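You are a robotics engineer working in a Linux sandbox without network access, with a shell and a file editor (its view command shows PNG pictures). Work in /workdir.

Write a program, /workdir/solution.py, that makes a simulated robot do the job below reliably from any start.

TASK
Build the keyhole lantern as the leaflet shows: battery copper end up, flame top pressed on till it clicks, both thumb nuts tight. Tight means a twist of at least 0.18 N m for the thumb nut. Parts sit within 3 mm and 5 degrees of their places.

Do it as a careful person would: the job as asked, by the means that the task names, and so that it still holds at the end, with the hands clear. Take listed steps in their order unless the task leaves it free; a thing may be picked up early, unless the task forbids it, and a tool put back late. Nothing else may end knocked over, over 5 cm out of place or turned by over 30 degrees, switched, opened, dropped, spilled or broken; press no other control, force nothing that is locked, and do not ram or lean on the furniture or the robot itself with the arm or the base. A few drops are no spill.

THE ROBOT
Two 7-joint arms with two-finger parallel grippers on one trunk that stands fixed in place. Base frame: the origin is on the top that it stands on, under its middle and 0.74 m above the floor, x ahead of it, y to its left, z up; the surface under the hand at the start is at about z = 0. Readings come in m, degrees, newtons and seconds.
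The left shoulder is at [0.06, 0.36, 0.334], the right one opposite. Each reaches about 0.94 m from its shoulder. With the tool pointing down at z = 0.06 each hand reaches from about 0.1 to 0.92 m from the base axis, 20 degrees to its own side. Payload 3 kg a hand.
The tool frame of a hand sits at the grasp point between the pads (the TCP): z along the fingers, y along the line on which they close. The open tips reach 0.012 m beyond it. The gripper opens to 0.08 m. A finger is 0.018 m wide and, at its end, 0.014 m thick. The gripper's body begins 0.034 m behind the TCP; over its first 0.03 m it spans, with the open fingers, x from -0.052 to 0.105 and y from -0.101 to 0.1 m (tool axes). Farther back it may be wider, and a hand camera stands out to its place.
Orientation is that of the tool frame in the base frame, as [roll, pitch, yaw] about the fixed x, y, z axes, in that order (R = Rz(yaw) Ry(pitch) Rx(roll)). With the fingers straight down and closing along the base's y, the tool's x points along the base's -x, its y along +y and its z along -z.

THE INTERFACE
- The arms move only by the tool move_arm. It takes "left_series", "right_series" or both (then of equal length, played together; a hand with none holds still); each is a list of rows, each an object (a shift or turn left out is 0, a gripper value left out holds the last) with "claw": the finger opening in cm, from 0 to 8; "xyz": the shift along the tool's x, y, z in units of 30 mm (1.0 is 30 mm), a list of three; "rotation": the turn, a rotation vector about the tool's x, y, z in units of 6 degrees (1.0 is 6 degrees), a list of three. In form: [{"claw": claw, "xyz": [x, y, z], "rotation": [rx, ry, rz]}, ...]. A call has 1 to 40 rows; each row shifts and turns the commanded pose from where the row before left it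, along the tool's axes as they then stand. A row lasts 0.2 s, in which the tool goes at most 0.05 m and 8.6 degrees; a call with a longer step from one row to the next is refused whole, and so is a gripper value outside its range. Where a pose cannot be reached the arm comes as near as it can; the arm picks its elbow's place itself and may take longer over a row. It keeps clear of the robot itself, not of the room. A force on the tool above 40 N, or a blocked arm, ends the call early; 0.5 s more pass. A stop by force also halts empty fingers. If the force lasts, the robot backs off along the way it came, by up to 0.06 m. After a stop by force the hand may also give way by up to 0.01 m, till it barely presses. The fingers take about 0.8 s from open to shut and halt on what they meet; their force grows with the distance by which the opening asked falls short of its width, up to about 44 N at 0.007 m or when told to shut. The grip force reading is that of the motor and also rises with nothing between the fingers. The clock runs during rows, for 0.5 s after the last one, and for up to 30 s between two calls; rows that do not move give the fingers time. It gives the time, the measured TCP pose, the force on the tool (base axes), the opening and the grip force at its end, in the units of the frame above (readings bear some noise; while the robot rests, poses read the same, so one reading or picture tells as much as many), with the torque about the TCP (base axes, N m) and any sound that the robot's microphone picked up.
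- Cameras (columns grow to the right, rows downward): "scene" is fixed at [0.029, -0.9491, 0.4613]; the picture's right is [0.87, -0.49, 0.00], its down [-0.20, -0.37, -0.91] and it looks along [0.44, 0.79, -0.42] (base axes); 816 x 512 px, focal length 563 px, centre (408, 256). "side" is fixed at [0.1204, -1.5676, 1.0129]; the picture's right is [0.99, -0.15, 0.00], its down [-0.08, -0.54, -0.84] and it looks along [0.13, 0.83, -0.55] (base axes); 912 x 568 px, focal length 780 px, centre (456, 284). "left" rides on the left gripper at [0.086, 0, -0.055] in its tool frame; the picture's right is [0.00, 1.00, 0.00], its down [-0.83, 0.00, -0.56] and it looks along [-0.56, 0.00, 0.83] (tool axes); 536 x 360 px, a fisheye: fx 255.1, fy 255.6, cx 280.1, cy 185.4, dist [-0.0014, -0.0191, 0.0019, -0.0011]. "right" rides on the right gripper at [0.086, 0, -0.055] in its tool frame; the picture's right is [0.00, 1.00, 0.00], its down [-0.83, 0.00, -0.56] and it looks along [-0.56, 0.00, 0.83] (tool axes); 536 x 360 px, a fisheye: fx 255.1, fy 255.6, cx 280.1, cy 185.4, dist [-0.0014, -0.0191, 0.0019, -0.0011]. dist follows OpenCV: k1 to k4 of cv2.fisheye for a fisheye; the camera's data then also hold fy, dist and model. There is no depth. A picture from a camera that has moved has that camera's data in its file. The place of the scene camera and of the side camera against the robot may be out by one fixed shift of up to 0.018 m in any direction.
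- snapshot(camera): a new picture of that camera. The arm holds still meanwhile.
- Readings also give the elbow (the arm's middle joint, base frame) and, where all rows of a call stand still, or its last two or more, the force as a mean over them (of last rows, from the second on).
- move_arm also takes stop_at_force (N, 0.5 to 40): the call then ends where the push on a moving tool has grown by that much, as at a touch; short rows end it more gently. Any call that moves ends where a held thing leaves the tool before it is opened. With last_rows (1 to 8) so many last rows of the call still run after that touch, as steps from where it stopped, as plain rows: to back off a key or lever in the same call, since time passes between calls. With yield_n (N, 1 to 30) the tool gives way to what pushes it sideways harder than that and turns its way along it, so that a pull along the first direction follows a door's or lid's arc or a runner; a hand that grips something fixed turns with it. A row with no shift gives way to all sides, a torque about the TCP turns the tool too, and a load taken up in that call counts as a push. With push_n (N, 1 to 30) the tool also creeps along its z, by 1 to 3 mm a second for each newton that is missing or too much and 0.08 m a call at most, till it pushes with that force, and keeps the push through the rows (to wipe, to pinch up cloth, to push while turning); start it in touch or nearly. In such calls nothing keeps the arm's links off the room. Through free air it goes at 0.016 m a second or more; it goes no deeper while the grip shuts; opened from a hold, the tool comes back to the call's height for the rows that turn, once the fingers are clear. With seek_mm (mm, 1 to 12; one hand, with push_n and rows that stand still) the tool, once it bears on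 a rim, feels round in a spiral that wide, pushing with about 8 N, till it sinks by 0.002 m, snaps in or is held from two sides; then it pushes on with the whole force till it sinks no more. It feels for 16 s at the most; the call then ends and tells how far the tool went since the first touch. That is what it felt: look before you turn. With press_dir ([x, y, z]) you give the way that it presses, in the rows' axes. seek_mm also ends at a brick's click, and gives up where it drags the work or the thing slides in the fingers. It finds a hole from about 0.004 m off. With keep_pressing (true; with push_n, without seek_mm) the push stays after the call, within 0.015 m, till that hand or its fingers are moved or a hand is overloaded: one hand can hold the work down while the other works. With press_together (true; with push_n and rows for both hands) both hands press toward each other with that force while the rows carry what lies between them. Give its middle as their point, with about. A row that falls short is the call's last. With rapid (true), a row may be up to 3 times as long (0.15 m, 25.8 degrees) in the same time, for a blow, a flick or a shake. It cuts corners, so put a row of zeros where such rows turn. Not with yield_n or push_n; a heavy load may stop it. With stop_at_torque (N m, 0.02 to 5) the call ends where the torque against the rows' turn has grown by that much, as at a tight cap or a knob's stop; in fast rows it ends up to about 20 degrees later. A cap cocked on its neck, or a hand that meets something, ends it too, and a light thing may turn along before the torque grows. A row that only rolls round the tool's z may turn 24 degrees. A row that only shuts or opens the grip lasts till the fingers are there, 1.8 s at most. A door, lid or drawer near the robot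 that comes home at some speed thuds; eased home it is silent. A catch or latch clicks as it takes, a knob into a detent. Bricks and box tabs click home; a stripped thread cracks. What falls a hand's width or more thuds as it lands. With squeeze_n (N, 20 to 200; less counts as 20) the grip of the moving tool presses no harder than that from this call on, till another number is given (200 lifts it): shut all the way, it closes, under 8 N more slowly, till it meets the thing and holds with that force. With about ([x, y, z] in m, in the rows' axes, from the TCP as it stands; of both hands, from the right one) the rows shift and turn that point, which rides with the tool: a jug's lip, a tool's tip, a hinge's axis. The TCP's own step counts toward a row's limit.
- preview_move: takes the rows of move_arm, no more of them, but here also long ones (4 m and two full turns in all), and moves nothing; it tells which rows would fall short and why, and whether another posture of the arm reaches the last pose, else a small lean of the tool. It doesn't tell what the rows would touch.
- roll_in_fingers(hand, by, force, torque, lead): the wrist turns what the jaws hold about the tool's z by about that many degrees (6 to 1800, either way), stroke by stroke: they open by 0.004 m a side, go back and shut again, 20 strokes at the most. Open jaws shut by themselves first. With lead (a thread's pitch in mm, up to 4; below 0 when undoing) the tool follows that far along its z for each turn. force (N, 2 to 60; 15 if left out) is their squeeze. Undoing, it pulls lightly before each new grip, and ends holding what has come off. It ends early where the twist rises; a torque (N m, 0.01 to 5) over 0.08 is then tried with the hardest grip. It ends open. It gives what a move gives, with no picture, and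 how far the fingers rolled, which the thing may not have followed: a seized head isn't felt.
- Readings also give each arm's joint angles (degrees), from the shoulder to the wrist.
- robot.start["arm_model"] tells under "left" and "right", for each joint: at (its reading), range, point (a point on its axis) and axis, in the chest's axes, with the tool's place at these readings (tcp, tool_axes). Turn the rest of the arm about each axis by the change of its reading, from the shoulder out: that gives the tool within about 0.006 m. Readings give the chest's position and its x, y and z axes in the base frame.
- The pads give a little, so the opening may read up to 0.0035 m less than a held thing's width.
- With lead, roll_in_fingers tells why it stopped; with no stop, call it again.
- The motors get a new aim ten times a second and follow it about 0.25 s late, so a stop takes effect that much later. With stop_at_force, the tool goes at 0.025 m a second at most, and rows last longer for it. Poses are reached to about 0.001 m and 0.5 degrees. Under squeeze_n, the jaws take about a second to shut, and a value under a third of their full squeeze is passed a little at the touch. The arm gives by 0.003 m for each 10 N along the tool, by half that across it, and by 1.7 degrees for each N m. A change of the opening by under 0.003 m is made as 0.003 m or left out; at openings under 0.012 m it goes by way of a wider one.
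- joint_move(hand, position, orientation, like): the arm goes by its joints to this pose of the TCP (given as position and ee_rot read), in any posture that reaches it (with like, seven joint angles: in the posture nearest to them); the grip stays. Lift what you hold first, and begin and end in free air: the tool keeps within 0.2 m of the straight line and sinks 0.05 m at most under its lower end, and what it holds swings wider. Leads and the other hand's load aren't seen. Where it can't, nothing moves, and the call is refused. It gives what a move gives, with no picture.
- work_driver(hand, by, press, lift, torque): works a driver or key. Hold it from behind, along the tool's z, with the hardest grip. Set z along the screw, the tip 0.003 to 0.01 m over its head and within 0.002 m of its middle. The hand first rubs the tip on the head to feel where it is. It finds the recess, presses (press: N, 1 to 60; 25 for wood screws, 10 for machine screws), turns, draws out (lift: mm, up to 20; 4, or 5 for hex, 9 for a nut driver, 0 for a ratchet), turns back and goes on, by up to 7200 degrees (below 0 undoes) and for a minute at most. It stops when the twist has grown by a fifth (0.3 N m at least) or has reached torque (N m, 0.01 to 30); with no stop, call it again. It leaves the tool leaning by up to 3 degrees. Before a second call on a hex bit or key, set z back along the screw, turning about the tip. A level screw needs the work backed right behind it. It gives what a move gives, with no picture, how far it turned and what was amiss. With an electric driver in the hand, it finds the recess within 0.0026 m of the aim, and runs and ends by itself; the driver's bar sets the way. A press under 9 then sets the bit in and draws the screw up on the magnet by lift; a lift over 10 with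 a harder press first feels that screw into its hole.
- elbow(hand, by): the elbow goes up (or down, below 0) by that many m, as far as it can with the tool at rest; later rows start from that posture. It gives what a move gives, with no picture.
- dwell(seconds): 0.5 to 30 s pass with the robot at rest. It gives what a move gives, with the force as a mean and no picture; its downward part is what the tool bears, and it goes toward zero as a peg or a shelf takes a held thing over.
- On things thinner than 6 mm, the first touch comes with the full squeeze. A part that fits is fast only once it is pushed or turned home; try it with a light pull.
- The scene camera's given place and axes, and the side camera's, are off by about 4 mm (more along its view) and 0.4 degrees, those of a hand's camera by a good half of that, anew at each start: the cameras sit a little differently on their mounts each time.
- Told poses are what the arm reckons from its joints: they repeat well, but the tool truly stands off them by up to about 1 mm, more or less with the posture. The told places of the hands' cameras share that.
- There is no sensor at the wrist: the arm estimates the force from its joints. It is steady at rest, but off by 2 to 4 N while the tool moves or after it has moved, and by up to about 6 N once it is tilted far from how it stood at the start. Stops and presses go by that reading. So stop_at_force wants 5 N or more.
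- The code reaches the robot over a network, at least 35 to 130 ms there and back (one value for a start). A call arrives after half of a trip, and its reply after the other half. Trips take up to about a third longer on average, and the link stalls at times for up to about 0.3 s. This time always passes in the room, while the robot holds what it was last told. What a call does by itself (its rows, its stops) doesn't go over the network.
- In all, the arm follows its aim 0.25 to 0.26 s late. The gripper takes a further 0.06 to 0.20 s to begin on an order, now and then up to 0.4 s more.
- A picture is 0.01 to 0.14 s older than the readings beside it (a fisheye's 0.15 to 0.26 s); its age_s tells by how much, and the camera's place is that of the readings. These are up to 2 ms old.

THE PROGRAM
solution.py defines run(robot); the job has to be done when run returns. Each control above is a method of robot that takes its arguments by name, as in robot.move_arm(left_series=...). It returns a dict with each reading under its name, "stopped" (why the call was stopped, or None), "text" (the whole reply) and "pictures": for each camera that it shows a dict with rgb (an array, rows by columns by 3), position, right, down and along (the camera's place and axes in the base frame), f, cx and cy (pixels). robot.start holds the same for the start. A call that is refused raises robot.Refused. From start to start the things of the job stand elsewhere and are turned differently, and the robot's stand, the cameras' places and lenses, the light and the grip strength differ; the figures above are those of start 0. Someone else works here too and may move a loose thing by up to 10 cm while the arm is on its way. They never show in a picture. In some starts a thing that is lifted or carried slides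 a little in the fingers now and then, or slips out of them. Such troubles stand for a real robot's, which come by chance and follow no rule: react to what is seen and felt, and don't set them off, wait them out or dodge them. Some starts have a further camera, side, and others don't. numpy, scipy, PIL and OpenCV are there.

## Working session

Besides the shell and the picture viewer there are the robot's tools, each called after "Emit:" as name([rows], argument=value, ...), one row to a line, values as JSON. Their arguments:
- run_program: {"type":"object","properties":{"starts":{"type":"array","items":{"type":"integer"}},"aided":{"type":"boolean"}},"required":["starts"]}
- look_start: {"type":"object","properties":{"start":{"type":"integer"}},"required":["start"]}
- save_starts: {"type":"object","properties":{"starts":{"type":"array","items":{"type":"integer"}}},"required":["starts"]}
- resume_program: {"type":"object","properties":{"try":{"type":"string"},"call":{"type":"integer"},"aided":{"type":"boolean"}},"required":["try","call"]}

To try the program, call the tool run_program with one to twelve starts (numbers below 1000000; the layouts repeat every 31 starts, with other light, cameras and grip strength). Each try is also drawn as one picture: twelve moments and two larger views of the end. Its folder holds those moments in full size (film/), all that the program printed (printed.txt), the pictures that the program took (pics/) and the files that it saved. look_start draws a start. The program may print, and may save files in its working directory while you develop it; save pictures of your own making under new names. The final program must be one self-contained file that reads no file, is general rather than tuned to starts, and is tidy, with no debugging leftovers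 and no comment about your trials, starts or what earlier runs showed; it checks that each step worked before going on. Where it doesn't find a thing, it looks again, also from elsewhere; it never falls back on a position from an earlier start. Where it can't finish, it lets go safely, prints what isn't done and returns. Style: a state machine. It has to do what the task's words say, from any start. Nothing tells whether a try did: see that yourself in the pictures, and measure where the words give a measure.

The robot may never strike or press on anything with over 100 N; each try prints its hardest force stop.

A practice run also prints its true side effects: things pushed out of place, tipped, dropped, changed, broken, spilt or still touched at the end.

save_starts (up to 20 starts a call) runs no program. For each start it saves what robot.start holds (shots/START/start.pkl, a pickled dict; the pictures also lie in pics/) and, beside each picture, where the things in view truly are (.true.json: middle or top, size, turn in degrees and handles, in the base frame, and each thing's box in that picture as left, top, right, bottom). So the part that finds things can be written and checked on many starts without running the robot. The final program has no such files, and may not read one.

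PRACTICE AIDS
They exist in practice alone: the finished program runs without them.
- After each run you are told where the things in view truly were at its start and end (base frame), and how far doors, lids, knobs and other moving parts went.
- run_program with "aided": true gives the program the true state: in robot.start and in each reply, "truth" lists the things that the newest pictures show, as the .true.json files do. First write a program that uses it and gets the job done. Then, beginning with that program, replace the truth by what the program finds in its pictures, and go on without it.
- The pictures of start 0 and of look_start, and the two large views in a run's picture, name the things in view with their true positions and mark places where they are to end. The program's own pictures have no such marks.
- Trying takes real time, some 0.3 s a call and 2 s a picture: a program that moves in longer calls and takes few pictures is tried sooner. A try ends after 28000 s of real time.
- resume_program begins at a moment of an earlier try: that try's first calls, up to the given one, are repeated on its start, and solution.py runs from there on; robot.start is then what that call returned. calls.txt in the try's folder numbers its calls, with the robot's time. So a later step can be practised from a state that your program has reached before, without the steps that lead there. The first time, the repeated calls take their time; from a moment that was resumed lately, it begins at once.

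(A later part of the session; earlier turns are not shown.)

View /tmp/o.png

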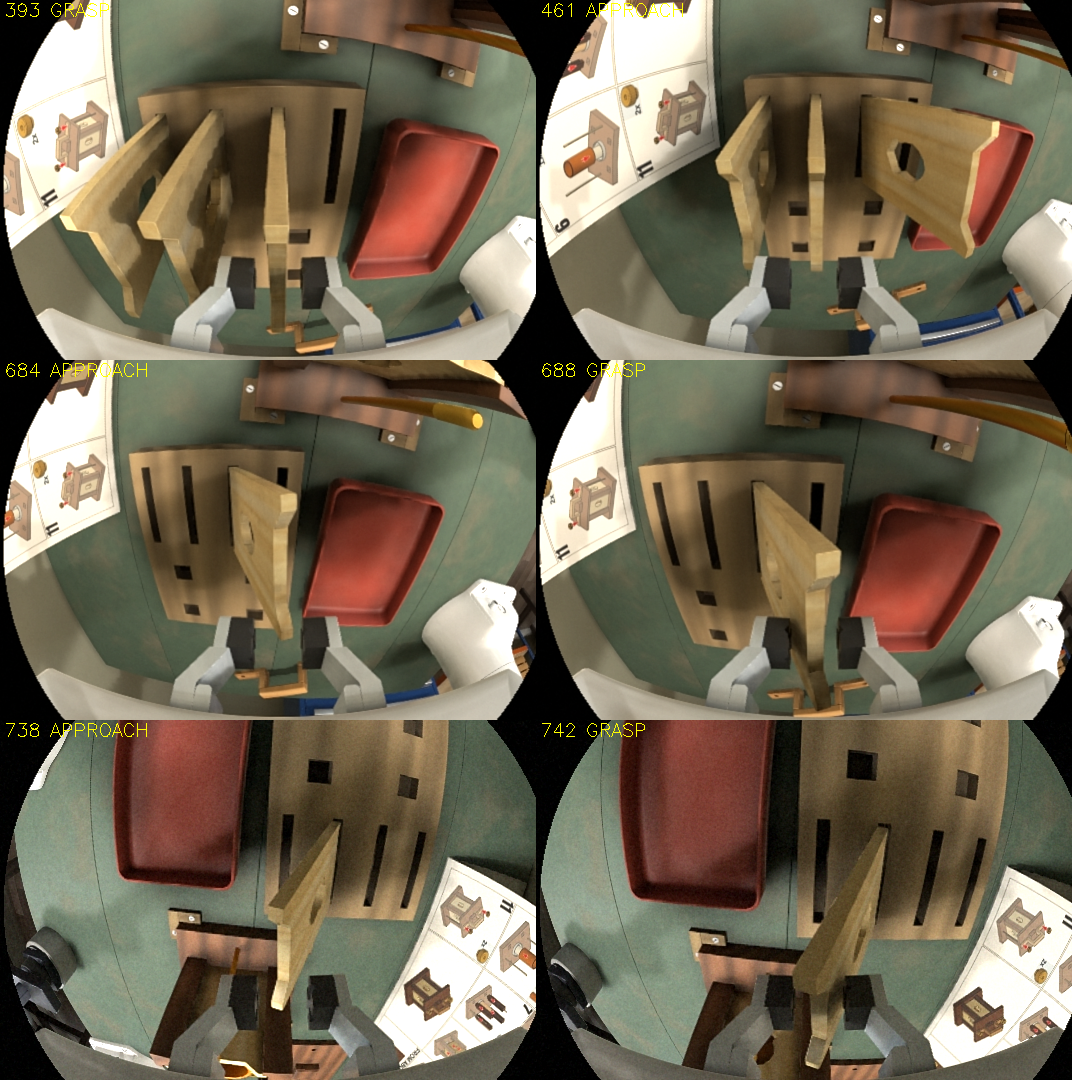

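```bash
cd /workdir && cat src/38_world.py
```

```text
# ---------------------------------------------------------------- what stands where

RESTING = spread((5, 5, 0.3), (0.05, 0.05, 3))
LEANING = spread((2, 2, 1), (1.5, 1.5, 2))
SNUG = 2.5 * MM     # how near its seat a part has to be seen
LEAFLET = Shape(box((-2, 60), 425, (0, 306)))


def resting(thing, freedom=RESTING):
    """The thing's pose as an unknown that is free along the bench's axes, however the thing lies."""
    return Unknown(thing, 'pose', freedom, pose(rotation=thing.pose[:3, :3].T))


def leanings(where):
    return [where @ turn(axis, angle) for axis in 'xy' for angle in (-6, -4, -2, 2, 4, 6)]


def shiftings(where):
    return [shift(x * MM, y * MM) @ where for x, y in itertools.product((-3, 0, 3), repeat=2)]


def merit(thing, views, scene):
    """How well the views bear the thing out: from about 0.4 up it is there, under 0.3 it is not."""
    return edge_support(thing, views, scene) * np.clip(colour_support(thing, views, scene) / 0.65, 0.5, 1.0)


def evidence(thing, views, scene):
    """How many more of the thing's edge points the views bear out than chance would."""
    return sum(len(Trace(thing, view, scene, 2)) for view in views) * max(edge_support(thing, views, scene) - 0.3, 0)


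class World:
    """What the robot believes to stand on the bench."""

    SURE, PLAIN, CERTAIN = 0.4, 0.55, 0.68

    def __init__(self):
        self.stand = Thing(stand_shape(), np.eye(4))
        self.bench = self.base = None
        self.loose = []
        self.built = {}
        self.tried = set()      # the steps whose parts have been brought to their seats
        self.hunches = {}       # for each kind, the finds that need a closer look

    @property
    def lantern(self):
        return [self.base, *self.built.values()] if self.base else []

    @property
    def things(self):
        return [self.stand, *self.lantern, *self.loose]

    @property
    def walls(self):
        """The wall and the leaflet; until they are seen, the nearest that they could be."""
        poses = [self.bench.pose] if self.bench else [turn('z', yaw) @ shift(0.48) for yaw in (-16, 16)]
        return [Thing(shape, where @ tilt) for where in poses
                for shape, tilt in ((BENCH.shape, np.eye(4)), (LEAFLET, turn('y', 29)))]

    def missing(self, kind):
        return kind.count - sum(thing.kind is kind for thing in self.things)

    def inset(self, where):
        """How far the pose is inside the bench's edges."""
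        x, y, _ = transform(inverse(self.bench.pose), where[:3, 3])
        return min(x + 0.62, 0.19 - x, 0.64 - abs(y))

    def is_free(self, thing):
        """Whether it takes up no room that is known to be taken."""
        cores = transform(thing.pose, thing.shape.core)
        return all(np.mean(other.gap(cores) < (-4 * MM if other is self.base else 0)) < 0.25 for other in self.things[1:])

    def is_racked(self, where):
        return any(rack.gap(where[:3, 3]) < -4 * MM for rack in self.loose if rack.kind is RACK)

    def is_movable(self, thing):
        """Whether it is a part that may be put aside."""
        return bool(thing.kind.holds) and not self.is_racked(thing.pose)

    def is_over_base(self, thing):
        return bool(np.any(np.all(np.abs(transform(inverse(self.base.pose), thing.points())[:, :2]) < (0.085, 0.06), axis=1)))

    @property
    def tops(self):
        """The things with flat tops, each with the height of its top."""
        return {thing: thing.pose[2, 3] + thing.kind.top * MM for thing in self.things[1:] if thing.kind.top}

    def ground(self, place):
        """The height of what lies under the place: the bench, or a flat thing on it."""
        return max((top for thing, top in self.tops.items() if thing.gap([*place[:2], top - MM]) < 0), default=0.0)

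    def candidates(self, kind, stances, overhead, heights=(0.0,)):
        """The likeliest poses for a thing of the kind, in any of the stances and on ground of any of the heights."""
        def allowed(where):
            borne = abs(self.ground(kind.middle(where)) - height) < MM
            return borne and self.inset(where) > 0 and self.is_free(replace(model, pose=where))

        for height, stance in itertools.product(heights, stances):
            model = Thing(kind.shape, raised(kind.lying(stance), height))
            yaws = kind.yaws(stance, min(12.0, 0.5 / np.ptp(model.points()[:, :2], axis=0).max()))
            yield from overhead.places(model, yaws, 2 if height else 4, allowed)

    def best_of(self, kind, poses, views, freedom=RESTING):
        """The thing that the views bear out best, fitted from each of the poses, and its merit."""
        found = []
        for where in poses:
            thing = Thing(kind.shape, where, kind)
            fit([thing], views, self.things, [resting(thing, freedom)], (4, 3, 2))
            if self.is_free(thing):
                found.append((thing, merit(thing, views, self.things)))
        return max(found, key=lambda pair: pair[1], default=(None, 0.0))

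    def refit(self, thing, views):
        """Fits a loose thing where it was seen before, or else leaning or shifted a little, and gives its merit."""
        self.loose = [other for other in self.loose if other is not thing]
        before = thing.pose
        fit([thing], views, self.things, [resting(thing, spread((3, 3, 0.7), (0.05, 0.05, 2)))], (8, 4, 2))
        score = merit(thing, views, self.things)
        for poses, freedom in ((shiftings(before), RESTING), (leanings(before), LEANING)):
            if score < self.PLAIN:
                other, better = self.best_of(thing.kind, poses, views, freedom)
                dbg('   leaning', round(score, 2), round(better, 2), other and show(other.pose))
                if better > max(score + 0.15, self.SURE):
                    thing.pose, score = other.pose, better
        self.loose.append(thing)
        return score

    def rivals(self, thing):
        """The poses that the thing's may have been mistaken for."""
        kind, place = thing.kind, thing.kind.middle(thing.pose)
        if kind in (POST, PANEL) and not thing.fallen:
            return [thing.pose @ stance for stance in kind.tipped([0])[1:]]
        spot = shift(*place[:2], self.ground(place)) @ turn('z', heading(thing.pose[:3, 2]))
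        return [spot @ turn('z', yaw) @ kind.lying(stance)
                for stance in kind.stances for yaw in kind.yaws(stance, 180 if kind.symmetry else 20)]

    def examine(self, thing, views):
        """Like refit, for close views, which may also show that the thing lies in another stance."""
        score, before = self.refit(thing, views), raised(thing.pose, 1.0)
        scene = [other for other in self.things if other is not thing]
        end_on = abs(unit(views[-1].pose[:3, 3] - thing.kind.middle(thing.pose)) @ thing.pose[:3, 2]) > 0.9
        bar = (1.03 if thing.kind.symmetry else 2 if end_on else 1.15) * evidence(thing, views, scene)
        while np.linalg.norm(thing.kind.middle(thing.pose) - thing.kind.middle(before)) > 3 * MM:
            before = thing.pose
            for other in [replace(thing, pose=where) for where in self.rivals(thing)]:
                fit([other], views, scene, [resting(other, spread((5, 5, 0.3), (0.05, 0.05, 10)))], (8, 4, 2))
                if evidence(other, views, scene) > bar and merit(other, views, scene) > self.SURE:
                    dbg('   stance', round(bar), round(evidence(other, views, scene)), show(other.pose))
                    thing.pose, bar, score = other.pose, evidence(other, views, scene), merit(other, views, scene)
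        return score

    def free_slots(self, kind):
        slots = [rack.pose @ slot for rack in self.loose if rack.kind is RACK for owner, slot in RACK_SLOTS if owner is kind]
        return [slot for slot in slots if self.is_free(Thing(kind.shape, slot))]

    def search(self, kind, overhead, step):
        """Looks for one more thing of the kind: in the rack, at the step's seat, standing, fallen, or on another thing."""
        def outdone(thing):
            return any(evidence(other, views, self.things) > evidence(thing, views, self.things) for other, score in found
                       if score > self.SURE and np.linalg.norm(kind.middle(other.pose) - kind.middle(thing.pose)) < 0.01)

        views = overhead.views
        slots = [where for slot in self.free_slots(kind) for where in (slot, *leanings(slot))]
        if step in self.tried and step.kind is kind:
            slots += [raised(self.seat(step), up * MM) for up in np.arange(0, step.depth + 4, 3)]
        upright, *fallen = kind.stances
        tops = self.tops.values() if kind.holds else ()
        stages = ((slots, self.CERTAIN), (self.candidates(kind, [upright], overhead), self.CERTAIN),
                  (self.candidates(kind, [upright], overhead, tops), self.CERTAIN if kind.count < 4 else self.SURE),
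                  (self.candidates(kind, fallen, overhead), self.PLAIN), (self.candidates(kind, fallen, overhead, tops), 0))
        found = [(None, self.SURE)]
        for poses, enough in stages:
            finds = [self.best_of(kind, [where], views) for where in poses]
            found = sorted(found + [pair for pair in finds if pair[0] and not outdone(pair[0])], key=lambda pair: -pair[1])
            best, score = found[0]
            dbg('search', kind.name, round(score, 2), best and show(best.pose))
            if score > enough:
                break
        if kind.leans and (score < self.PLAIN and not (best and kind.symmetry) or best.fallen):
            hunches = []
            for thing, score in found:
                if thing and score > 0.2 and all(distance(thing.pose, other.pose) > 0.03 for other in hunches):
                    hunches.append(thing)
            self.hunches.setdefault(kind, []).extend(hunches[:4])
        return best

    def find_fixtures(self, overhead):
        """Finds the bench by its leaflet, and the base on it; they also show how the cameras are mounted."""
        views = overhead.views
        poses = overhead.places(Thing(BENCH.shape, np.eye(4)), np.arange(-30, 30, 0.75), 3, lambda where: where[0, 3] > 0.3)
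        benches = [Thing(BENCH.shape, where, BENCH) for where in poses]
        for bench in benches:
            fit([bench], views, [], [resting(bench)], (8, 4, 2))
        self.bench = max(benches, key=lambda bench: edge_support(bench, views, []), default=None)
        if self.bench:
            self.base, _ = self.best_of(BASE, self.candidates(BASE, [np.eye(4)], overhead), views)
        if self.base:
            self.adjust(views)
            dbg('fixtures', show(self.bench.pose), edge_support(self.bench, views, []), show(self.base.pose), merit(self.base, views, []))
        if not self.base or min(edge_support(self.bench, views, []), merit(self.base, views, [])) < 0.3:
            self.bench = self.base = None

    def find_rack(self, overhead):
        """Finds the rack along with the posts and panels in it, which hide much of it."""
        def stocked(where):
            rack = Thing(RACK.shape, where, RACK)
            parts = [Thing(kind.shape, where @ slot, kind) for kind, slot in RACK_SLOTS if self.missing(kind)]
            fit([rack], views, self.things + parts, [resting(rack)], (4, 3, 2))
            for part in parts:
                part.pose = rack.pose @ inverse(where) @ part.pose
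            scores = [merit(thing, views, self.things + [rack, *parts]) for thing in (rack, *parts)]
            dbg('rack', show(rack.pose), np.round(scores, 2))
            return sorted(zip(scores, (rack, *parts)), key=lambda pair: -pair[0])

        views = overhead.views
        likeliest = itertools.islice(self.candidates(RACK, [np.eye(4)], overhead), 2)
        poses = [twin for where in likeliest for twin in RACK.twins(where)]
        for score, thing in max(map(stocked, poses), key=lambda pairs: sum(score for score, _ in pairs), default=[]):
            if score > 0.25 and self.missing(thing.kind):
                self.loose.append(thing)

    def adjust(self, views):
        """Fits the things and the cameras' mounts to all the views at once."""
        things = [self.bench, *self.things[1:]]
        free = [self.bench, *self.loose] if self.built else things
        unknowns = [Unknown(camera, 'mount', MOUNTING) for camera in {view.camera for view in views}]
        unknowns += [resting(thing, spread((3, 3, 0.1), (0.03, 0.03, 2))) for thing in free]
        fit(things, views, self.things, unknowns, (3, 2, 2), fingers=True)

    def take_stock(self, views, step):
        """Keeps the things that the views bear out, and looks for the others."""
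        overhead, self.hunches = Overhead(views), {}
        if not self.base:
            self.find_fixtures(overhead)
        if not self.base:
            return
        merits = {thing: self.refit(thing, views) for thing in list(self.loose)}
        dbg('merits', [(thing.kind.name, round(score, 2)) for thing, score in merits.items()])
        self.loose = [thing for thing in self.loose if merits[thing] > self.PLAIN]
        if self.missing(RACK):
            self.find_rack(overhead)
        for kind in LOOSE_KINDS:
            while self.missing(kind) and (thing := self.search(kind, overhead, step)):
                self.loose.append(thing)
        for thing, score in merits.items():
            if score > 0.25 and self.missing(thing.kind) and self.is_free(thing):
                self.loose.append(thing)
        self.adjust(views)

    def sits(self, part, step):
        """Whether the part is where the step wants it."""
        seats = step.kind.twins(self.seat(step))
        return part.kind is step.kind and distance(part.pose, seats[0]) < SNUG and any(
            lean(part.pose) < 3 and angle_between(part.pose, seat) < 8 for seat in seats)

    def seat(self, step):
        """Where the step's part belongs, following the parts that take it as they truly stand."""
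        seat = self.base.pose @ step.seat
        if not step.guides:
            return seat
        points = np.array([[transform(where, [0, 0, (step.place[2] + step.depth - guide.place[2]) * MM])
                            for where in (self.base.pose @ guide.seat, self.built[guide].pose)] for guide in step.guides])
        meant, found = points[:, 0], points[:, 1]
        skew = wrap(heading(found[-1] - found[0]) - heading(meant[-1] - meant[0]))
        return shift(*(found - meant).mean(axis=0)[:2]) @ seat @ turn('z', skew)
```

```bash
cd /workdir && cat src/25_kit.py src/35_search.py; cat dev/looks.py
```

```text
@dataclass(frozen=True)
class Hold:
    """Where the fingers can take a part (millimetres)."""
    width: float                # between the pads
    heights: tuple              # of the grasp point on the part, the best first
    facings: tuple = (0,)       # headings of the hand on the part, apart from its symmetry
    rolls: tuple = (0,)         # turns of the hand against the part, which follows as the fingers close
    axis: str = 'x'             # the tool's axis for those turns
    aside: float = 0.0          # how far the grasp point is from the part's middle
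    clearance: float = 1.5      # how far the fingertips stay above what the part lies on

    def tool(self, height, facing, pitch):
        """The tool's pose in the part's frame."""
        return shift(self.aside * MM, 0, height * MM) @ hand_down(facing, pitch)

    def plain(self, pitch=0):
        return self.tool(self.heights[0], self.facings[0], pitch)


@dataclass(frozen=True, eq=False)
class Kind:
    """A sort of thing, with the ways to hold it and the ways in which it may lie."""
    name: str
    shape: Shape
    holds: tuple = ()           # the first for when it is upright, the last for when it has fallen over
    symmetry: int = 0           # like looks in one turn about its upright; 0 if round
    count: int = 1
    leans: tuple = ()           # the leans at which it may lie when it has fallen over
    sway: float = 0.0           # how far off a stance it may be let go, and yet settle in it
    stands: bool = True         # whether it can be stood on the bench, or only in the rack
    top: float = 0.0            # millimetres up to its flat top, where a fallen part may come to lie

    @property
    def plain_grip(self):
        return inverse(self.holds[0].plain())

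    def twins(self, where):
        """The poses in which it looks and fits as in the given one."""
        return [where @ turn('z', yaw) for yaw in np.arange(0, 360, 360 / (self.symmetry or 48))]

    def tipped(self, leans):
        """The turns that tip it by each of the leans, onto each of its sides."""
        facings = sorted({facing % (360 / (self.symmetry or 1)) for hold in self.holds[-1:] for facing in hold.facings})
        return [turn('y', angle) @ turn('z', -facing) for angle in leans for facing in facings]

    @property
    def stances(self):
        return [np.eye(4), *self.tipped(self.leans)]

    def middle(self, where):
        """The middle of what shows best of it."""
        heights = self.shape.paint[0][:, 2]
        return transform(where, UP * (heights.min() + heights.max()) / 2)

    def lying(self, stance):
        """The pose in which it touches the bench in that stance, with its middle over the origin."""
        return shift(*-self.middle(stance)[:2], -transform(stance, self.shape.skin)[:, 2].min()) @ stance

    def yaws(self, stance, step):
        """The headings at which it looks different in that stance."""
        return np.arange(0, 360 if 1 < lean(stance) < 179 else 360 / self.symmetry if self.symmetry else 1, step)


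ALL_SIDES = (0, 90, 180, 270)
BENCH = Kind('bench', bench_shape(), symmetry=1)
BASE = Kind('base', base_shape(), symmetry=2, top=DECK)
RACK = Kind('rack', rack_shape(), symmetry=2, top=25.6)
TRAY = Kind('tray', tray_shape(), symmetry=2, top=3)
BLOCK = Kind('block', block_shape(), symmetry=4)
DISH = Kind('dish', dish_shape(), (Hold(59, (17.5,)),), leans=(90, 180), sway=15)
BODY = Kind('candle body', body_shape(), (Hold(36, (32, 38, 21)),), leans=(90, 180), sway=15)
BATTERY = Kind('battery', battery_shape(), (Hold(14, (46, 52, 36)),), leans=(90,))
FLAME = Kind('flame top', flame_shape(), (Hold(36, (16,)),), leans=(90, 130), sway=15)
TUBE = Kind('amber tube', tube_shape(), (Hold(51, (84, 92)),), leans=(90,))
POST = Kind('post', post_shape(), (Hold(24, (130, 141), ALL_SIDES), Hold(24, (130, 100, 70, 40), ALL_SIDES)),
            symmetry=1, count=4, leans=(90, 79, 101))
PANEL = Kind('panel', panel_shape(), (Hold(8, (116,)), Hold(78.4, (110, 90), (90,))),
             symmetry=2, count=4, leans=(90, 79, 101), stands=False)
ROOF = Kind('roof', roof_shape(), (Hold(44, (26.5,), (90,)),), symmetry=2, top=12.4)
HANDLE = Kind('handle', handle_shape(), (Hold(22, (48, 53), rolls=(0, -7, 7, -14, 14)),
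                                         Hold(10, (25,), (90, 270), (0, -20, 20), 'z', aside=35, clearance=7.5)),
              symmetry=2, leans=(90,), sway=15)
NUT = Kind('thumb nut', nut_shape(), (Hold(26, (15,)),), count=2, leans=(90, 180, 45), sway=15)

LOOSE_KINDS = (ROOF, TRAY, HANDLE, TUBE, POST, PANEL, DISH, BLOCK, BODY, FLAME, NUT, BATTERY)
RACK_DEPTH = 18
RACK_SLOTS = ([(POST, shift(x * MM, y * MM, 12 * MM)) for x in (-24, -84) for y in (-40, 40)]
              + [(PANEL, shift(55 * MM, y * MM, 8 * MM)) for y in (-63, -21, 21, 63)])


@dataclass(frozen=True, eq=False)
class Step:
    """One line of the leaflet: a part and its seat on the base (millimetres)."""
    name: str
    kind: Kind
    place: tuple
    depth: float                # how far it slides, from where it has to fit down to its seat
    yaw: float = 0.0
    guides: tuple = ()          # the steps whose parts take it
    hover: float = 22.0         # the height over that fit from which it is lined up
    aside: float = 0.0          # how far back it is held for a look at the seat that it would hide
    floor: float = 0.0          # how low the fingertips may go; the part slides the rest of the way
    slack: float = 2.0          # how far above its seat it may stop and yet be in
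    twist: float = 0.0          # how far the hand can turn to either side to screw it down
    stances: tuple = ()         # the poses on the seat in which it may be let go, if it need not fit
    bearings: tuple = ()        # where its top had best point if it is left lying

    @property
    def seat(self):
        return shift(*np.multiply(self.place, MM)) @ turn('z', self.yaw)

    def poses(self, seat):
        """The poses in which its part may be let go at the seat."""
        return seat @ np.array(self.stances or self.kind.twins(np.eye(4)))

    def drawback(self, where):
        """What it will cost to go on with a part that is let go in this pose."""
        astray = 30 < lean(where) < 150 and all(abs(wrap(heading(where[:3, 2]) - bearing)) > 12 for bearing in self.bearings)
        return trouble_left(where) + 10 * astray

    def short(self, tool):
        """How far the hand has to stay above the pose that would seat the part."""
        return max(self.floor * MM - tip_height(tool), 0.0)


def trouble_left(where):
    """What it will cost to stand a part up that lies so."""
    return np.interp(lean(where), (0, 20, 30, 120, 150), (0, 2, 13, 20, 40))


def leaflet_steps():
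    dish = Step('dish', DISH, (0, 0, 18), 4)
    body = Step('candle body', BODY, (0, 0, 22), 6, guides=(dish,))
    battery = Step('battery', BATTERY, (0, 0, 26), 38, guides=(body,), floor=66, slack=12)
    flame = Step('flame top', FLAME, (0, 0, 64), 13, guides=(body,), slack=6)
    tube = Step('amber tube', TUBE, (0, 0, 28), 5, guides=(dish,), hover=85)
    corners = [(-1, -1), (1, -1), (1, 1), (-1, 1)]
    posts = [Step(f'post {n + 1}', POST, (i * SOCKET, j * SOCKET, DECK - 14), 14, 90 * n, slack=6)
             for n, (i, j) in enumerate(corners)]
    panels = [Step(f'panel {n + 1}', PANEL, (*np.add(first.place, second.place)[:2] / 2, DECK), 130, 90 * n,
                   guides=(first, second), hover=18, floor=157 if n % 2 else 129, slack=15)
              for n, (first, second) in enumerate(zip(posts, posts[1:] + posts[:1]))]
    roof = Step('roof', ROOF, (0, 0, 152), ROD_TOP - 152, aside=75, slack=6)
    handle = Step('handle', HANDLE, (0, 0, 164), ROD_TOP - 164)
    nuts = [Step(f'thumb nut {n + 1}', NUT, (side * ROD_X, 0, 172), ROD_TOP - 172, 90 - 90 * side, floor=178, slack=1.3, twist=50)
            for n, side in enumerate(SIDES)]
    return [dish, body, battery, flame, tube, *posts, *panels, roof, handle, *nuts]


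# ---------------------------------------------------------------- finding things anywhere on the bench

class Overhead:
    """The views laid over level planes, where an edge or a colour adds up only at its true height."""

    CELL, STEP, DIRECTIONS = 2.5 * MM, 4 * MM, 12

    def __init__(self, views):
        self.views = views
        self.xs, self.ys = np.arange(-32, 288) * self.CELL, np.arange(-288, 288) * self.CELL
        self.edges = {}

    def blend(self, level, measure):
        """The mean over the views of a measure of their pixels at one height; views from straight above count most."""
        coarse = [axis.reshape(-1, 4).mean(axis=1) for axis in (self.xs, self.ys)]
        points = np.stack(np.meshgrid(*coarse, indexing='ij'), axis=-1)
        points = np.dstack([points, np.full(points.shape[:2], level * self.STEP)])
        total, weights = 0, 1e-3
        for view in self.views:
            weight = view.sees(points, []) * np.maximum(unit(view.pose[:3, 3] - points)[..., 2], 0) ** 4
            weight, pixels = (cv2.resize(array.astype(np.float32), None, fx=4, fy=4) for array in (weight, view.project(points)))
            total, weights = total + weight * measure(view, pixels), weights + weight
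        return total / weights

    @staticmethod
    def doubled_slopes(view, pixels):
        """Each cell's edge as a complex number: twice the angle across it, and its plainness up to 1."""
        flat = view.sample(view.smooth, pixels)
        along_x, along_y = (cv2.Scharr(flat, -1, dy, 1 - dy, scale=1 / 32) for dy in (0, 1))
        doubled = np.square(along_x + 1j * along_y).sum(axis=2)
        return doubled / (np.abs(doubled) + (2 * view.grain + 0.03 * flat[..., 0]) ** 2)

    def response(self, level, cue):
        """How well each cell shows a colour, given by name, or an edge, given by the number of its direction."""
        if isinstance(cue, str):
            return self.blend(level, lambda view, pixels: likeness(view.tints(pixels), cue))
        if level not in self.edges:
            self.edges[level] = self.blend(level, self.doubled_slopes)
        along = -np.exp(-2j * np.pi * cue / self.DIRECTIONS)
        return cv2.dilate(np.maximum((self.edges[level] * along).real, 0).astype(np.float32), np.ones((2, 2), np.uint8))

    @staticmethod
    def top_view(thing):
        """A few of the level edges, and of the coloured points, that show from straight above."""
        eye = np.array([0.001, 0.002, 50.0])
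        outline = thing.shape.outline(transform(inverse(thing.pose), eye))
        points, tangents = transform(thing.pose, outline[:, :3]), outline[:, 3:] @ thing.pose[:3, :3].T
        shown = ~thing.hides(eye, points + UP * MM, 0.1 * MM) | ~thing.hides(eye, points + 4 * UP * MM, 0.1 * MM)
        shown &= (np.abs(tangents[:, 2]) < 0.8) & (outline[:, 2] < 0.16)
        edges = list(zip(points[shown], np.arctan2(tangents[shown, 1], tangents[shown, 0])))
        local, names = thing.shape.paint
        points = transform(thing.pose, local)
        shown = ~thing.hides(eye, points + UP * MM, 0.1 * MM)
        colours = list(zip(points[shown], names[shown].tolist()))
        return [[cues[i] for i in np.unique(np.linspace(0, len(cues), count, endpoint=False).astype(int))] if cues else []
                for cues, count in ((edges, 70), (colours, 25))]

    def places(self, thing, yaws, count, allowed):
        """The likeliest poses of a thing that rests as it does now, but shifted from the origin and turned."""
        edges, colours = self.top_view(thing)
        responses = {}

        def mean(cues, spin):
            total = np.zeros((len(self.xs), len(self.ys)), np.float32)
            for point, cue in cues:
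                if not isinstance(cue, str):
                    cue = round((cue + np.radians(heading(spin[:3, 0]))) / np.pi * self.DIRECTIONS) % self.DIRECTIONS
                key = round(point[2] / self.STEP), cue
                if key not in responses:
                    responses[key] = self.response(*key)
                offsets = np.round(transform(spin, point)[:2] / self.CELL).astype(int)
                here, there = (tuple(slice(max(n, 0), min(n, 0) or None) for n in sign * offsets) for sign in (-1, 1))
                total[here] += responses[key][there]
            return total / len(cues) if cues else 1.0

        best, best_yaw = np.zeros((2, len(self.xs), len(self.ys)), np.float32)
        for yaw in yaws:
            score = mean(edges, turn('z', yaw)) * mean(colours, turn('z', yaw))
            best_yaw[score > best] = yaw
            best = np.maximum(best, score)
        peaks = np.argwhere((best == ndimage.maximum_filter(best, 9)) & (best > 0.02))
        peaks = sorted(peaks, key=lambda peak: -best[tuple(peak)])
        poses = (shift(self.xs[row], self.ys[column]) @ turn('z', best_yaw[row, column]) @ thing.pose for row, column in peaks)
        return list(itertools.islice(filter(allowed, poses), count))
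exec(open('/workdir/dev/lib.py').read())
import pickle
KIND={k.name:k for k in (BENCH,BASE,RACK,*LOOSE_KINDS)}
def load_looks(d,want=lambda r:True):
    recs=pickle.load(open(f'{d}/looks.pkl','rb'))
    fs=[f for f in sorted(glob.glob(f'{d}/pics/*t.png'),key=lambda f:int(f.split('/')[-1].split('_')[0]))]
    pos=np.array([json.load(open(f.replace('.png','.json')))['position'] for f in fs])
    cams={'left':Camera(),'right':Camera()}; k=-1
    for r in recs:
        k+=1+next(i for i in range(len(fs)-k-1) if np.abs(pos[k+1+i]-r['told'][:3,3]).max()<1e-6)
        if not want(r): continue
        c=cams[r['side']]; c.mount=r['mount']; c.bench_tint=r['tint']
        v=View(load_pic(fs[k]),c,r['tool'],r['opening']); v.name=fs[k]; v.drift=np.eye(4); r['view']=v
        r['scene']={i:Thing(KIND[n].shape,T,KIND[n]) for i,n,T in r['things']}
        if 'part' in r:
            i,n,T=r['part']; r['held']=i not in r['scene']
            if r['held']: r['scene'][i]=Thing(KIND[n].shape,r['tool']@r['grip'],KIND[n])
            r['thing']=r['scene'][i]
    return [r for r in recs if 'view' in r],cams
def tiles(ims,cols,size):
    out=np.zeros((-(-len(ims)//cols)*size,cols*size,3),np.uint8)
    for i,im in enumerate(ims):
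        im=im[:size,:size]; out[i//cols*size:i//cols*size+im.shape[0],i%cols*size:i%cols*size+im.shape[1]]=im
    cv2.imwrite('/tmp/o.png',out)
def crop(r,size=400,margin=15,things=None,dots=True,gain=1.0):
    v=r['view']; th=things or [r['thing']]
    keep=v.rgb; v.rgb=np.clip(keep*gain,0,255)
    if dots: im=overlay(v,th,list(r['scene'].values()),crop=margin,size=size)
    else: im=overlay(v,[Thing(Shape(*t.shape.solids),t.pose) for t in th],[],crop=margin,size=size)
    v.rgb=keep
    cv2.putText(im,f"{r['call']} {r['state']}",(4,14),0,0.5,(0,255,255)); return im
def refit(items,builder,dims,free,freedom=spread((1.5,1.5,0.6),(0.15,0.15,0.7)),rounds=(4,3,2,2,2),sigma=1.5):
    """items: (thing, view, scene); every item has a pose of its own."""
    dims=dict(dims); d0=dict(dims)
    items=[(copy(t),v,[o for o in sc if o is not t]) for t,v,sc in items]
    us=[resting(t,freedom) for t,_,_ in items]
    for reach in rounds:
        for inner in range(2):
            sh=builder(**dims); alt=[builder(**{**dims,k:dims[k]+1e-4}) for k in free]
            S=np.eye(len(free))/sigma**2; b=-np.array([dims[k]-d0[k] for k in free])/sigma**2; parts=[]
            for (th,v,sc),u in zip(items,us):
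                th.shape=sh; t=Trace(th,v,sc,reach)
                if not len(t): continue
                width=reach*0.5; m,tr=t.misses(width); w=tr/(1+(m/(0.6*width))**2)**2
                eye=transform(inverse(th.pose),v.pose[:3,3]); g=t.leverage(th.pose)[:,:3]; o=sh.outline(eye)
                B=np.array([(((a.outline(eye)-o)[t.shown,:3]*g).sum(1)/1e-4 if len(a.outline(eye))==len(o) else 0*g[:,0]) for a in alt]).T
                A=u.leverage(t); K=np.diag(u.spread**-2.)
                Haa=A.T@(A*w[:,None])+K; Hab=A.T@(B*w[:,None]); ba=A.T@(w*m)-K@u.twist
                S+=B.T@(B*w[:,None])-Hab.T@np.linalg.solve(Haa,Hab); b+=B.T@(w*m)-Hab.T@np.linalg.solve(Haa,ba); parts.append((u,Haa,Hab,ba))
            step=np.linalg.solve(S,b)
            for u,Haa,Hab,ba in parts: u.move(np.linalg.solve(Haa,ba-Hab@step))
            for k,s in zip(free,step): dims[k]+=s
    sh=builder(**dims)
    for t,_,_ in items: t.shape=sh
    print(' '.join(f'{k}={dims[k]:.2f}({s:.2f})' for k,s in zip(free,np.sqrt(np.diag(np.linalg.inv(S))))),'| support',np.mean([edge_support(t,[v],sc) for t,v,sc in items]).round(2),'n',len(items),'dz',np.mean([u.twist[2]*1000 for u in us]).round(2))
    return dims,items
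def items_of(recs,name,near=0.2,upright=True):
    out=[]
    for r in recs:
        for t in r['scene'].values():
            c=transform(t.pose,t.shape.bounds.centre)
            if t.kind.name==name and np.linalg.norm(c-r['view'].pose[:3,3])<near and r['view'].sees(t.points(),list(r['scene'].values()),own=t).mean()>0.15:
                t=r['scene'][next(k for k,o in r['scene'].items() if o is t)]
                if upright: t.pose=shift(*t.pose[:3,3])@turn('z',heading(t.pose[:3,0]))
                out.append((t,r['view'],list(r['scene'].values())))
    return out
def show_items(items,size=320,margin=8,gain=1.3):
    ims=[]
    for t,v,sc in items:
        keep=v.rgb; v.rgb=np.clip(keep*gain,0,255); ims.append(overlay(v,[t],sc,crop=margin,size=size)); v.rgb=keep
    return ims
def each_look(d,want=lambda r:True):
    recs=pickle.load(open(f'{d}/looks.pkl','rb'))
    fs=[f for f in sorted(glob.glob(f'{d}/pics/*t.png'),key=lambda f:int(f.split('/')[-1].split('_')[0]))]
    pos=np.array([json.load(open(f.replace('.png','.json')))['position'] for f in fs]); k=-1
    for r in recs:
        k+=1+next(i for i in range(len(fs)-k-1) if np.abs(pos[k+1+i]-r['told'][:3,3]).max()<1e-6)
        if not want(r): continue
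        r=dict(r); c=Camera(); c.mount=r['mount']; c.bench_tint=r['tint']
        v=View(load_pic(fs[k]),c,r['tool'],r['opening']); v.name=fs[k]; told=v.pose; v.drift=r['drift']; r['view']=v
        r['scene']={i:Thing(KIND[n].shape,T,KIND[n]) for i,n,T in r['things']}
        if 'part' in r:
            i,n,T=r['part']; r['held']=i not in r['scene'] and r['state']!='CHECK'
            if i not in r['scene']: r['scene'][i]=Thing(KIND[n].shape,v.pose@inverse(told)@r['tool']@r['grip'] if r['held'] else T,KIND[n])
            r['thing']=r['scene'][i]
        yield r
```

```bash
cd /workdir && sed -n 150,430p src/60_planning.py
```

```text
        postures = options[np.argmin(costs)]
        return [leg for pair in zip(postures, postures[1:]) for leg in self.legs(*pair)]


# ---------------------------------------------------------------- how to take a part to its place

@dataclass
class Grasp:
    """A way to hold a part."""
    cost: float
    options: list       # tool poses, each with the part's pose in the tool's frame once the fingers have closed
    widths: tuple       # the least and the most millimetres that may lie between the pads
    roll: np.ndarray = field(default_factory=lambda: np.eye(4))     # how the hand is turned against the part before that


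@dataclass
class Plan:
    arm: Arm
    part: Thing
    goal: Step          # its step, or a stop on the bench on the way there
    seat: np.ndarray
    cost: float
    widths: tuple
    pick: Visit = None
    place: Visit = None
    reach: np.ndarray = None    # the tool's pose in the part's frame, before the fingers close
    grip: np.ndarray = None     # the part's pose in the tool's frame, once they have closed
    origin: np.ndarray = None   # where the part was taken up
    misses: int = 0             # how often it has not gone in, or not got tight
    threaded: bool = False      # whether it may have caught on its rod, so that the lantern would come along
    thread: float = 0.0         # millimetres that it has yet to be screwed down
    mended: bool = False        # whether it has had a second go at its seat
    returning: bool = False     # whether it is on its way back to its origin

    def opening(self, margin):
        """The opening that leaves so many millimetres on each side of the part."""
        return min(OPEN, (max(self.widths) + 2 * margin) * MM)


def deepened(tool, part, hold):
    """The tool's pose with the fingertips past its grasp point, but clear of what the part lies on."""
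    floor = transform(part.pose, part.shape.hull)[:, 2].min() + hold.clearance * MM
    return raised(tool, max(tool[2, 3] - 12 * MM, floor) - tip_height(tool))


def grasps(part):
    """The proper ways to hold the part, upright ones first."""
    hold, twins, unturned = part.kind.holds[-1 if part.fallen else 0], part.kind.twins(part.pose), 90 * (lean(part.pose) > 110)
    slants = sorted(itertools.product(np.arange(-180, 180, 7.5), hold.rolls), key=lambda slant: np.hypot(slant[0], 4 * slant[1]))
    for (pitch, roll), (rank, height), facing in itertools.product(slants, enumerate(hold.heights), hold.facings):
        reach, options = hold.tool(height, facing, pitch), []
        for twin in twins:
            tool = twin @ reach
            if abs(tool[2, 1]) < 0.12 and lean(tool) > 180 - STEEPEST:
                tool = deepened(tool, part, hold)
                options.append((tool @ turn(hold.axis, roll), inverse(tool) @ twin))
                slant = max(180 - lean(tool), abs(pitch) - unturned)
        if options:
            cost = (slant / 20) ** 2 + (roll / 5) ** 2 + rank
            yield Grasp(cost, options, (hold.width, hold.width + abs(roll) / 7), turn(hold.axis, roll))


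def pinches(part):
    """Rough holds across any side of a round part that has fallen over, good only for getting it out of a tight place."""
    twin = min(part.kind.twins(part.pose), key=lambda twin: abs(twin[2, 1]))
    for pitch, skew in itertools.product(range(-30, 46, 15), range(0, 360, 30)):
        tool = deepened(shift(*part.kind.middle(twin)) @ hand_down(heading(twin[:3, 2]) + skew, pitch), part, part.kind.holds[0])
        across = transform(inverse(tool), part.points())[:, 1]
        centred = tool @ shift(y=(across.min() + across.max()) / 2)
        tools = [shift(*unit(tool[:2, 0]) * aside * MM) @ centred for aside in (0, -4, 4)]
        if np.ptp(across) < OPEN - 8 * MM:
            yield Grasp(12 + 10 * (skew % 90 > 0) + (pitch / 20) ** 2, [(tool, inverse(tool) @ twin) for tool in tools],
                        (12, round(np.ptp(across) / MM)))


def put_downs(goal, seat, grip):
    """The visits that would bring a part in the given grip to its seat."""
    load = transform(grip, goal.kind.shape.hull)
    tools = goal.poses(seat) @ inverse(grip)
    short = goal.short(tools[0])
    straight = (goal.depth + goal.hover) * MM + 0.02 - short
    if goal.twist:
        # The strokes clear the handle only with the camera along it, and the rod shows best from outside.
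        return [Visit.to(raised(tool, short), load, straight, goal.twist, 2 - 2 * tool[:3, 0] @ seat[:3, 0]) for tool in tools
                if lean(tool) > 172 and abs(tool[:3, 1] @ seat[:3, 1]) > 0.997]
    steepest = 32 if goal.depth and goal.kind not in (POST, PANEL) else STEEPEST
    tools = [tool for tool in tools if abs(tool[2, 1]) < 0.15 and lean(tool) > 180 - steepest]
    return [Visit.to(raised(tool, short), load, straight, drawback=goal.drawback(tool @ grip)) for tool in tools]


def placing(room, plan, limit=LIMIT):
    """The best of the plan's put-downs."""
    load = transform(plan.grip, plan.part.shape.hull)
    return room.best_visit(put_downs(plan.goal, plan.seat, plan.grip), plan.opening(4), load, min(limit, LIMIT))


def picking(room, plan, grasp):
    """The best visit for taking the plan's part up in that grasp."""
    part, (tool, grip) = plan.part, grasp.options[0]
    if (key := (part, grasp.widths, tool.tobytes())) not in room.picks:
        load, straight = transform(grip, part.shape.hull), np.clip(tool[2, 3] + 0.03, 0.06, 0.18)
        room.picks[key] = room.best_visit([Visit.to(tool, load, straight) for tool, _ in grasp.options], plan.opening(6), load)
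    return room.picks[key]


def cheapest_plan(rooms, part, goal, seat, limit):
    """The best plan under the limit for taking the part to the seat; with no goal, only for taking it up."""
    best, rough = None, not part.kind.symmetry and 20 < lean(part.pose) < 160 and (not goal or goal.bearings)
    for grasp, room in itertools.product([*grasps(part), *(pinches(part) if rough else ())], rooms):
        if grasp.cost > limit or np.linalg.norm(part.pose[:3, 3] - room.chain.shoulder) > 0.92:
            continue
        plan = Plan(room.arm, part, goal, seat, grasp.cost, grasp.widths)
        plan.pick = picking(room, plan, grasp)
        plan.cost += plan.pick.cost
        if plan.cost < limit:
            plan.grip = next(grip for tool, grip in grasp.options if np.array_equal(tool, plan.pick.tool))
            plan.reach = inverse(plan.grip) @ grasp.roll
            plan.cost += placing(room, plan, limit - plan.cost).cost if goal else 0.0
        if plan.cost < limit:
            best, limit = plan, plan.cost
    return best


class Planner:
    """Chooses the next part to move, the arm for it and the grasp."""

    DETOUR = 8.0        # the cost of standing a part on a clear spot on its way
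    NEAR = 0.25         # how near things have to be to get in each other's way

    def __init__(self, world, arms):
        self.world, self.arms = world, arms

    def rooms(self, world):
        return [Room(world, arm, other, other.berth_posture) for arm, other in (self.arms, self.arms[::-1])]

    def clutter(self, part):
        """All that is on the bench but the part, as seen from above."""
        others = [thing for thing in [*self.world.things, self.world.walls[1]] if thing is not part]
        return cKDTree(np.vstack([thing.points()[:, :2] for thing in others]))

    def clear_spots(self, part, shunned=()):
        """The places with most room around them, a few on each third of the bench, far from the shunned things."""
        spots = np.array([spot for spot in itertools.product(np.arange(0.18, 0.6, 0.02), np.arange(-0.58, 0.59, 0.02))
                          if all(distance(shift(*spot), thing.pose) > self.NEAR for thing in shunned)]).reshape(-1, 2)
        reach = np.min([np.linalg.norm(spots - arm.chain.shoulder[:2], axis=1) for arm in self.arms], axis=0)
        inset = np.array([self.world.inset(shift(*spot)) for spot in spots])
        room, half = self.clutter(part).query(spots)[0], part.shape.bounds.half[:2]
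        comfort = np.minimum(room - np.linalg.norm(half), 0.11) - 0.03 * np.linalg.norm(spots - part.pose[:2, 3], axis=1)
        comfort -= 0.12 * ((reach < 0.32) | (inset < 0.14))
        chosen, possible = [], (room > half.min() + 0.02) & (reach > 0.28) & (inset > 0.08)
        for index in sorted(np.flatnonzero(possible), key=lambda index: -comfort[index]):
            spot = spots[index]
            neighbours = [other for other in chosen if round(other[1] / 0.4) == round(spot[1] / 0.4)]
            if len(neighbours) < 2 + (comfort[index] > 0) and all(np.linalg.norm(spot - other) > 0.09 for other in neighbours):
                chosen.append(spot)
        return [shift(*spot) for spot in chosen]

    @staticmethod
    def bearings(rooms, kind, spot):
        """The headings in which a part that lies on the spot is easy to grip aslant, as it has to be to stand it up."""
        yaws, hold = np.arange(0, 360, 22.5), kind.lying(kind.tipped([90])[0]) @ kind.holds[-1].plain(pitch=45)
        tools = np.array([spot @ turn('z', yaw) @ hold for yaw in yaws])
        stages = np.array([Visit.to(tool, NO_LOAD, 0.06).stages for tool in tools])
        costs = np.min([room.arm_costs(stages, OPEN)[1] for room in rooms], axis=0)
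        return yaws[costs + [rooms[0].hand_cost(raised(tool, 0.01), OPEN) for tool in tools] < 3].tolist()

    def stops(self, part, shunned=()):
        """The places where the part can be stood."""
        return self.clear_spots(part, shunned) if part.kind.stands else self.world.free_slots(part.kind)

    def stopover(self, rooms, part, spot, lying):
        """A stop on the bench or in the rack. A fallen part may be left lying, to be turned on with the next grip."""
        kind, sway = part.kind, part.kind.sway * part.fallen
        if not (lying or kind.stands):
            return Step(kind.name, kind, None, RACK_DEPTH, slack=6)
        aims, clutter = kind.leans if lying else [0], self.clutter(part)
        leans = [angle for angle in np.arange(-180, 180, 7.5) if any(abs(abs(angle) - aim) < sway + 1 for aim in aims)]
        stances = [turn('z', yaw) @ stance for stance in map(kind.lying, kind.tipped(leans)) for yaw in np.arange(0, 360, 7.5)]
        stances = [stance for stance in stances
                   if clutter.query(transform(spot @ stance, part.shape.hull)[:, :2], distance_upper_bound=0.03)[0].min() > 0.025]
        bearings = self.bearings(rooms, kind, spot) if lying else ()
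        return Step(kind.name, kind, None, 0, slack=15, stances=stances, bearings=bearings) if stances else None

    def detour(self, rooms, part, stops, limit):
        """The best plan for standing the part on one of the stops, or else for laying it so that the next grip can."""
        best, pick = None, cheapest_plan(rooms, part, None, None, limit)
        for lying, spots in enumerate([stops, self.clear_spots(part) if part.fallen else []]):
            for spot in spots:
                hopeful = pick and pick.cost + lying * trouble_left(turn('y', 90)) < limit
                if hopeful and (goal := self.stopover(rooms, part, spot, lying)):
                    if plan := cheapest_plan(rooms, part, goal, spot, limit):
                        best, limit = plan, plan.cost - 1.5
        return best

    def rescue(self, rooms, step):
        """A plan for moving out a part that has fallen on the lantern or that the step would shut in, if there is one."""
        ahead = copy(self.world)
        ahead.built = {**self.world.built, step: Thing(step.kind.shape, self.world.seat(step))}
        later = self.rooms(ahead)
        for part in self.world.loose:
            if not self.world.is_movable(part) or distance(part.pose, ahead.base.pose) > self.NEAR:
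                continue
            if self.world.is_over_base(part):
                if part.kind is step.kind and (plan := self.fetch(rooms, step, [part], LIMIT + trouble_left(part.pose))):
                    return plan
                limit = LIMIT
            elif part.kind is step.kind or cheapest_plan(later, part, None, None, 3.0):
                continue
            else:
                now = cheapest_plan(rooms, part, None, None, LIMIT)
                limit = now.cost + 10 if now and not cheapest_plan(later, part, None, None, now.cost + 3) else 0
            if limit and (plan := self.detour(rooms, part, self.stops(part, [ahead.base]), limit + 2 * trouble_left(part.pose))):
                return plan
        return None

    def errand(self, rooms, part, step, visits, opening):
        """The best plan for one of the visits with an empty hand."""
        found = [(room.best_visit(visits, opening, NO_LOAD), room.arm) for room in rooms]
        visit, arm = min(found, key=lambda pair: pair[0].cost)
        plan = Plan(arm, part, step, self.world.seat(step), visit.cost, (step.kind.holds[0].width,) * 2,
                    place=visit, grip=step.kind.plain_grip)
        return plan if plan.cost < LIMIT else None

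    def inspection(self, part, step):
        """The best plan for a close, slanting look at the part."""
        place, visits = part.kind.middle(part.pose), []
        others = [thing for thing in self.world.things if thing is not part]
        for height, pitch, yaw in itertools.product((0.06, 0.12, 0.2), (0, 15, 30), range(0, 360, 20)):
            tool = shift(*place) @ hand_down(yaw, pitch) @ shift(z=-height - part.shape.bounds.half[2])
            if not any(thing.hides((tool @ LENS)[:3, 3], place[None], 4 * MM)[0] for thing in others):
                visits.append(Visit.to(tool, NO_LOAD, 0.02, drawback=60 * height))
        return self.errand(self.rooms(self.world), part, step, visits, OPEN)

    def fetch(self, rooms, step, parts, limit):
        """The best plan for bringing one of the parts to the step's seat, or to a spot from which it gets there more easily."""
        best, seat = None, self.world.seat(step)
        for part in parts:
            if plan := cheapest_plan(rooms, part, step, seat, limit):
                best, limit = plan, plan.cost - 0.5
        for part in parts:
            if self.world.is_movable(part) and cheapest_plan(rooms, part, None, None, limit - self.DETOUR):
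                onward, least = [], LIMIT
                for spot in self.stops(part):
                    if plan := cheapest_plan(rooms, replace(part, pose=spot), step, seat, least + 3):
                        onward, least = [*onward, plan], min(least, plan.cost)
                stops = [plan.part.pose for plan in onward if plan.cost < least + 3]
                if plan := self.detour(rooms, part, stops, limit - self.DETOUR - (least if best and best.goal is step else 0)):
                    best = replace(plan, cost=plan.cost + self.DETOUR)
                    limit = best.cost
        return best

    def make_way(self, rooms, step, parts, limit):
        """A plan for moving out a thing without which one of the parts could be had under the limit, if there is one."""
        def remoteness(thing):
            return min((distance(thing.pose, part.pose) for part in parts), default=np.inf)

        cleared = copy(self.world)
        for other in sorted(self.world.loose, key=remoteness):
            if self.world.is_movable(other) and 0 < remoteness(other) < self.NEAR:
                cleared.loose = [thing for thing in cleared.loose if thing is not other]
                if self.fetch(self.rooms(cleared), step, parts, limit):
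                    if plan := self.detour(rooms, other, self.stops(other, parts), limit):
                        return plan
        return None

    def next_plan(self, step):
        rooms = self.rooms(self.world)
        if step in self.world.built:
            visits = put_downs(step, self.world.seat(step), step.kind.plain_grip)
            return self.errand(rooms, self.world.built[step], step, visits, (step.kind.holds[0].width + 8) * MM)
        if plan := self.rescue(rooms, step):
            return plan
        parts = [thing for thing in self.world.loose if thing.kind is step.kind]
        allowance = min((trouble_left(part.pose) for part in parts), default=0.0)
        plan = self.fetch(rooms, step, parts, LIMIT + allowance)
        cost = plan.cost if plan else LIMIT + allowance
        if cost > 2 * (self.DETOUR + allowance):
            plan = self.make_way(rooms, step, parts, cost - self.DETOUR / 2) or plan
        return plan
```

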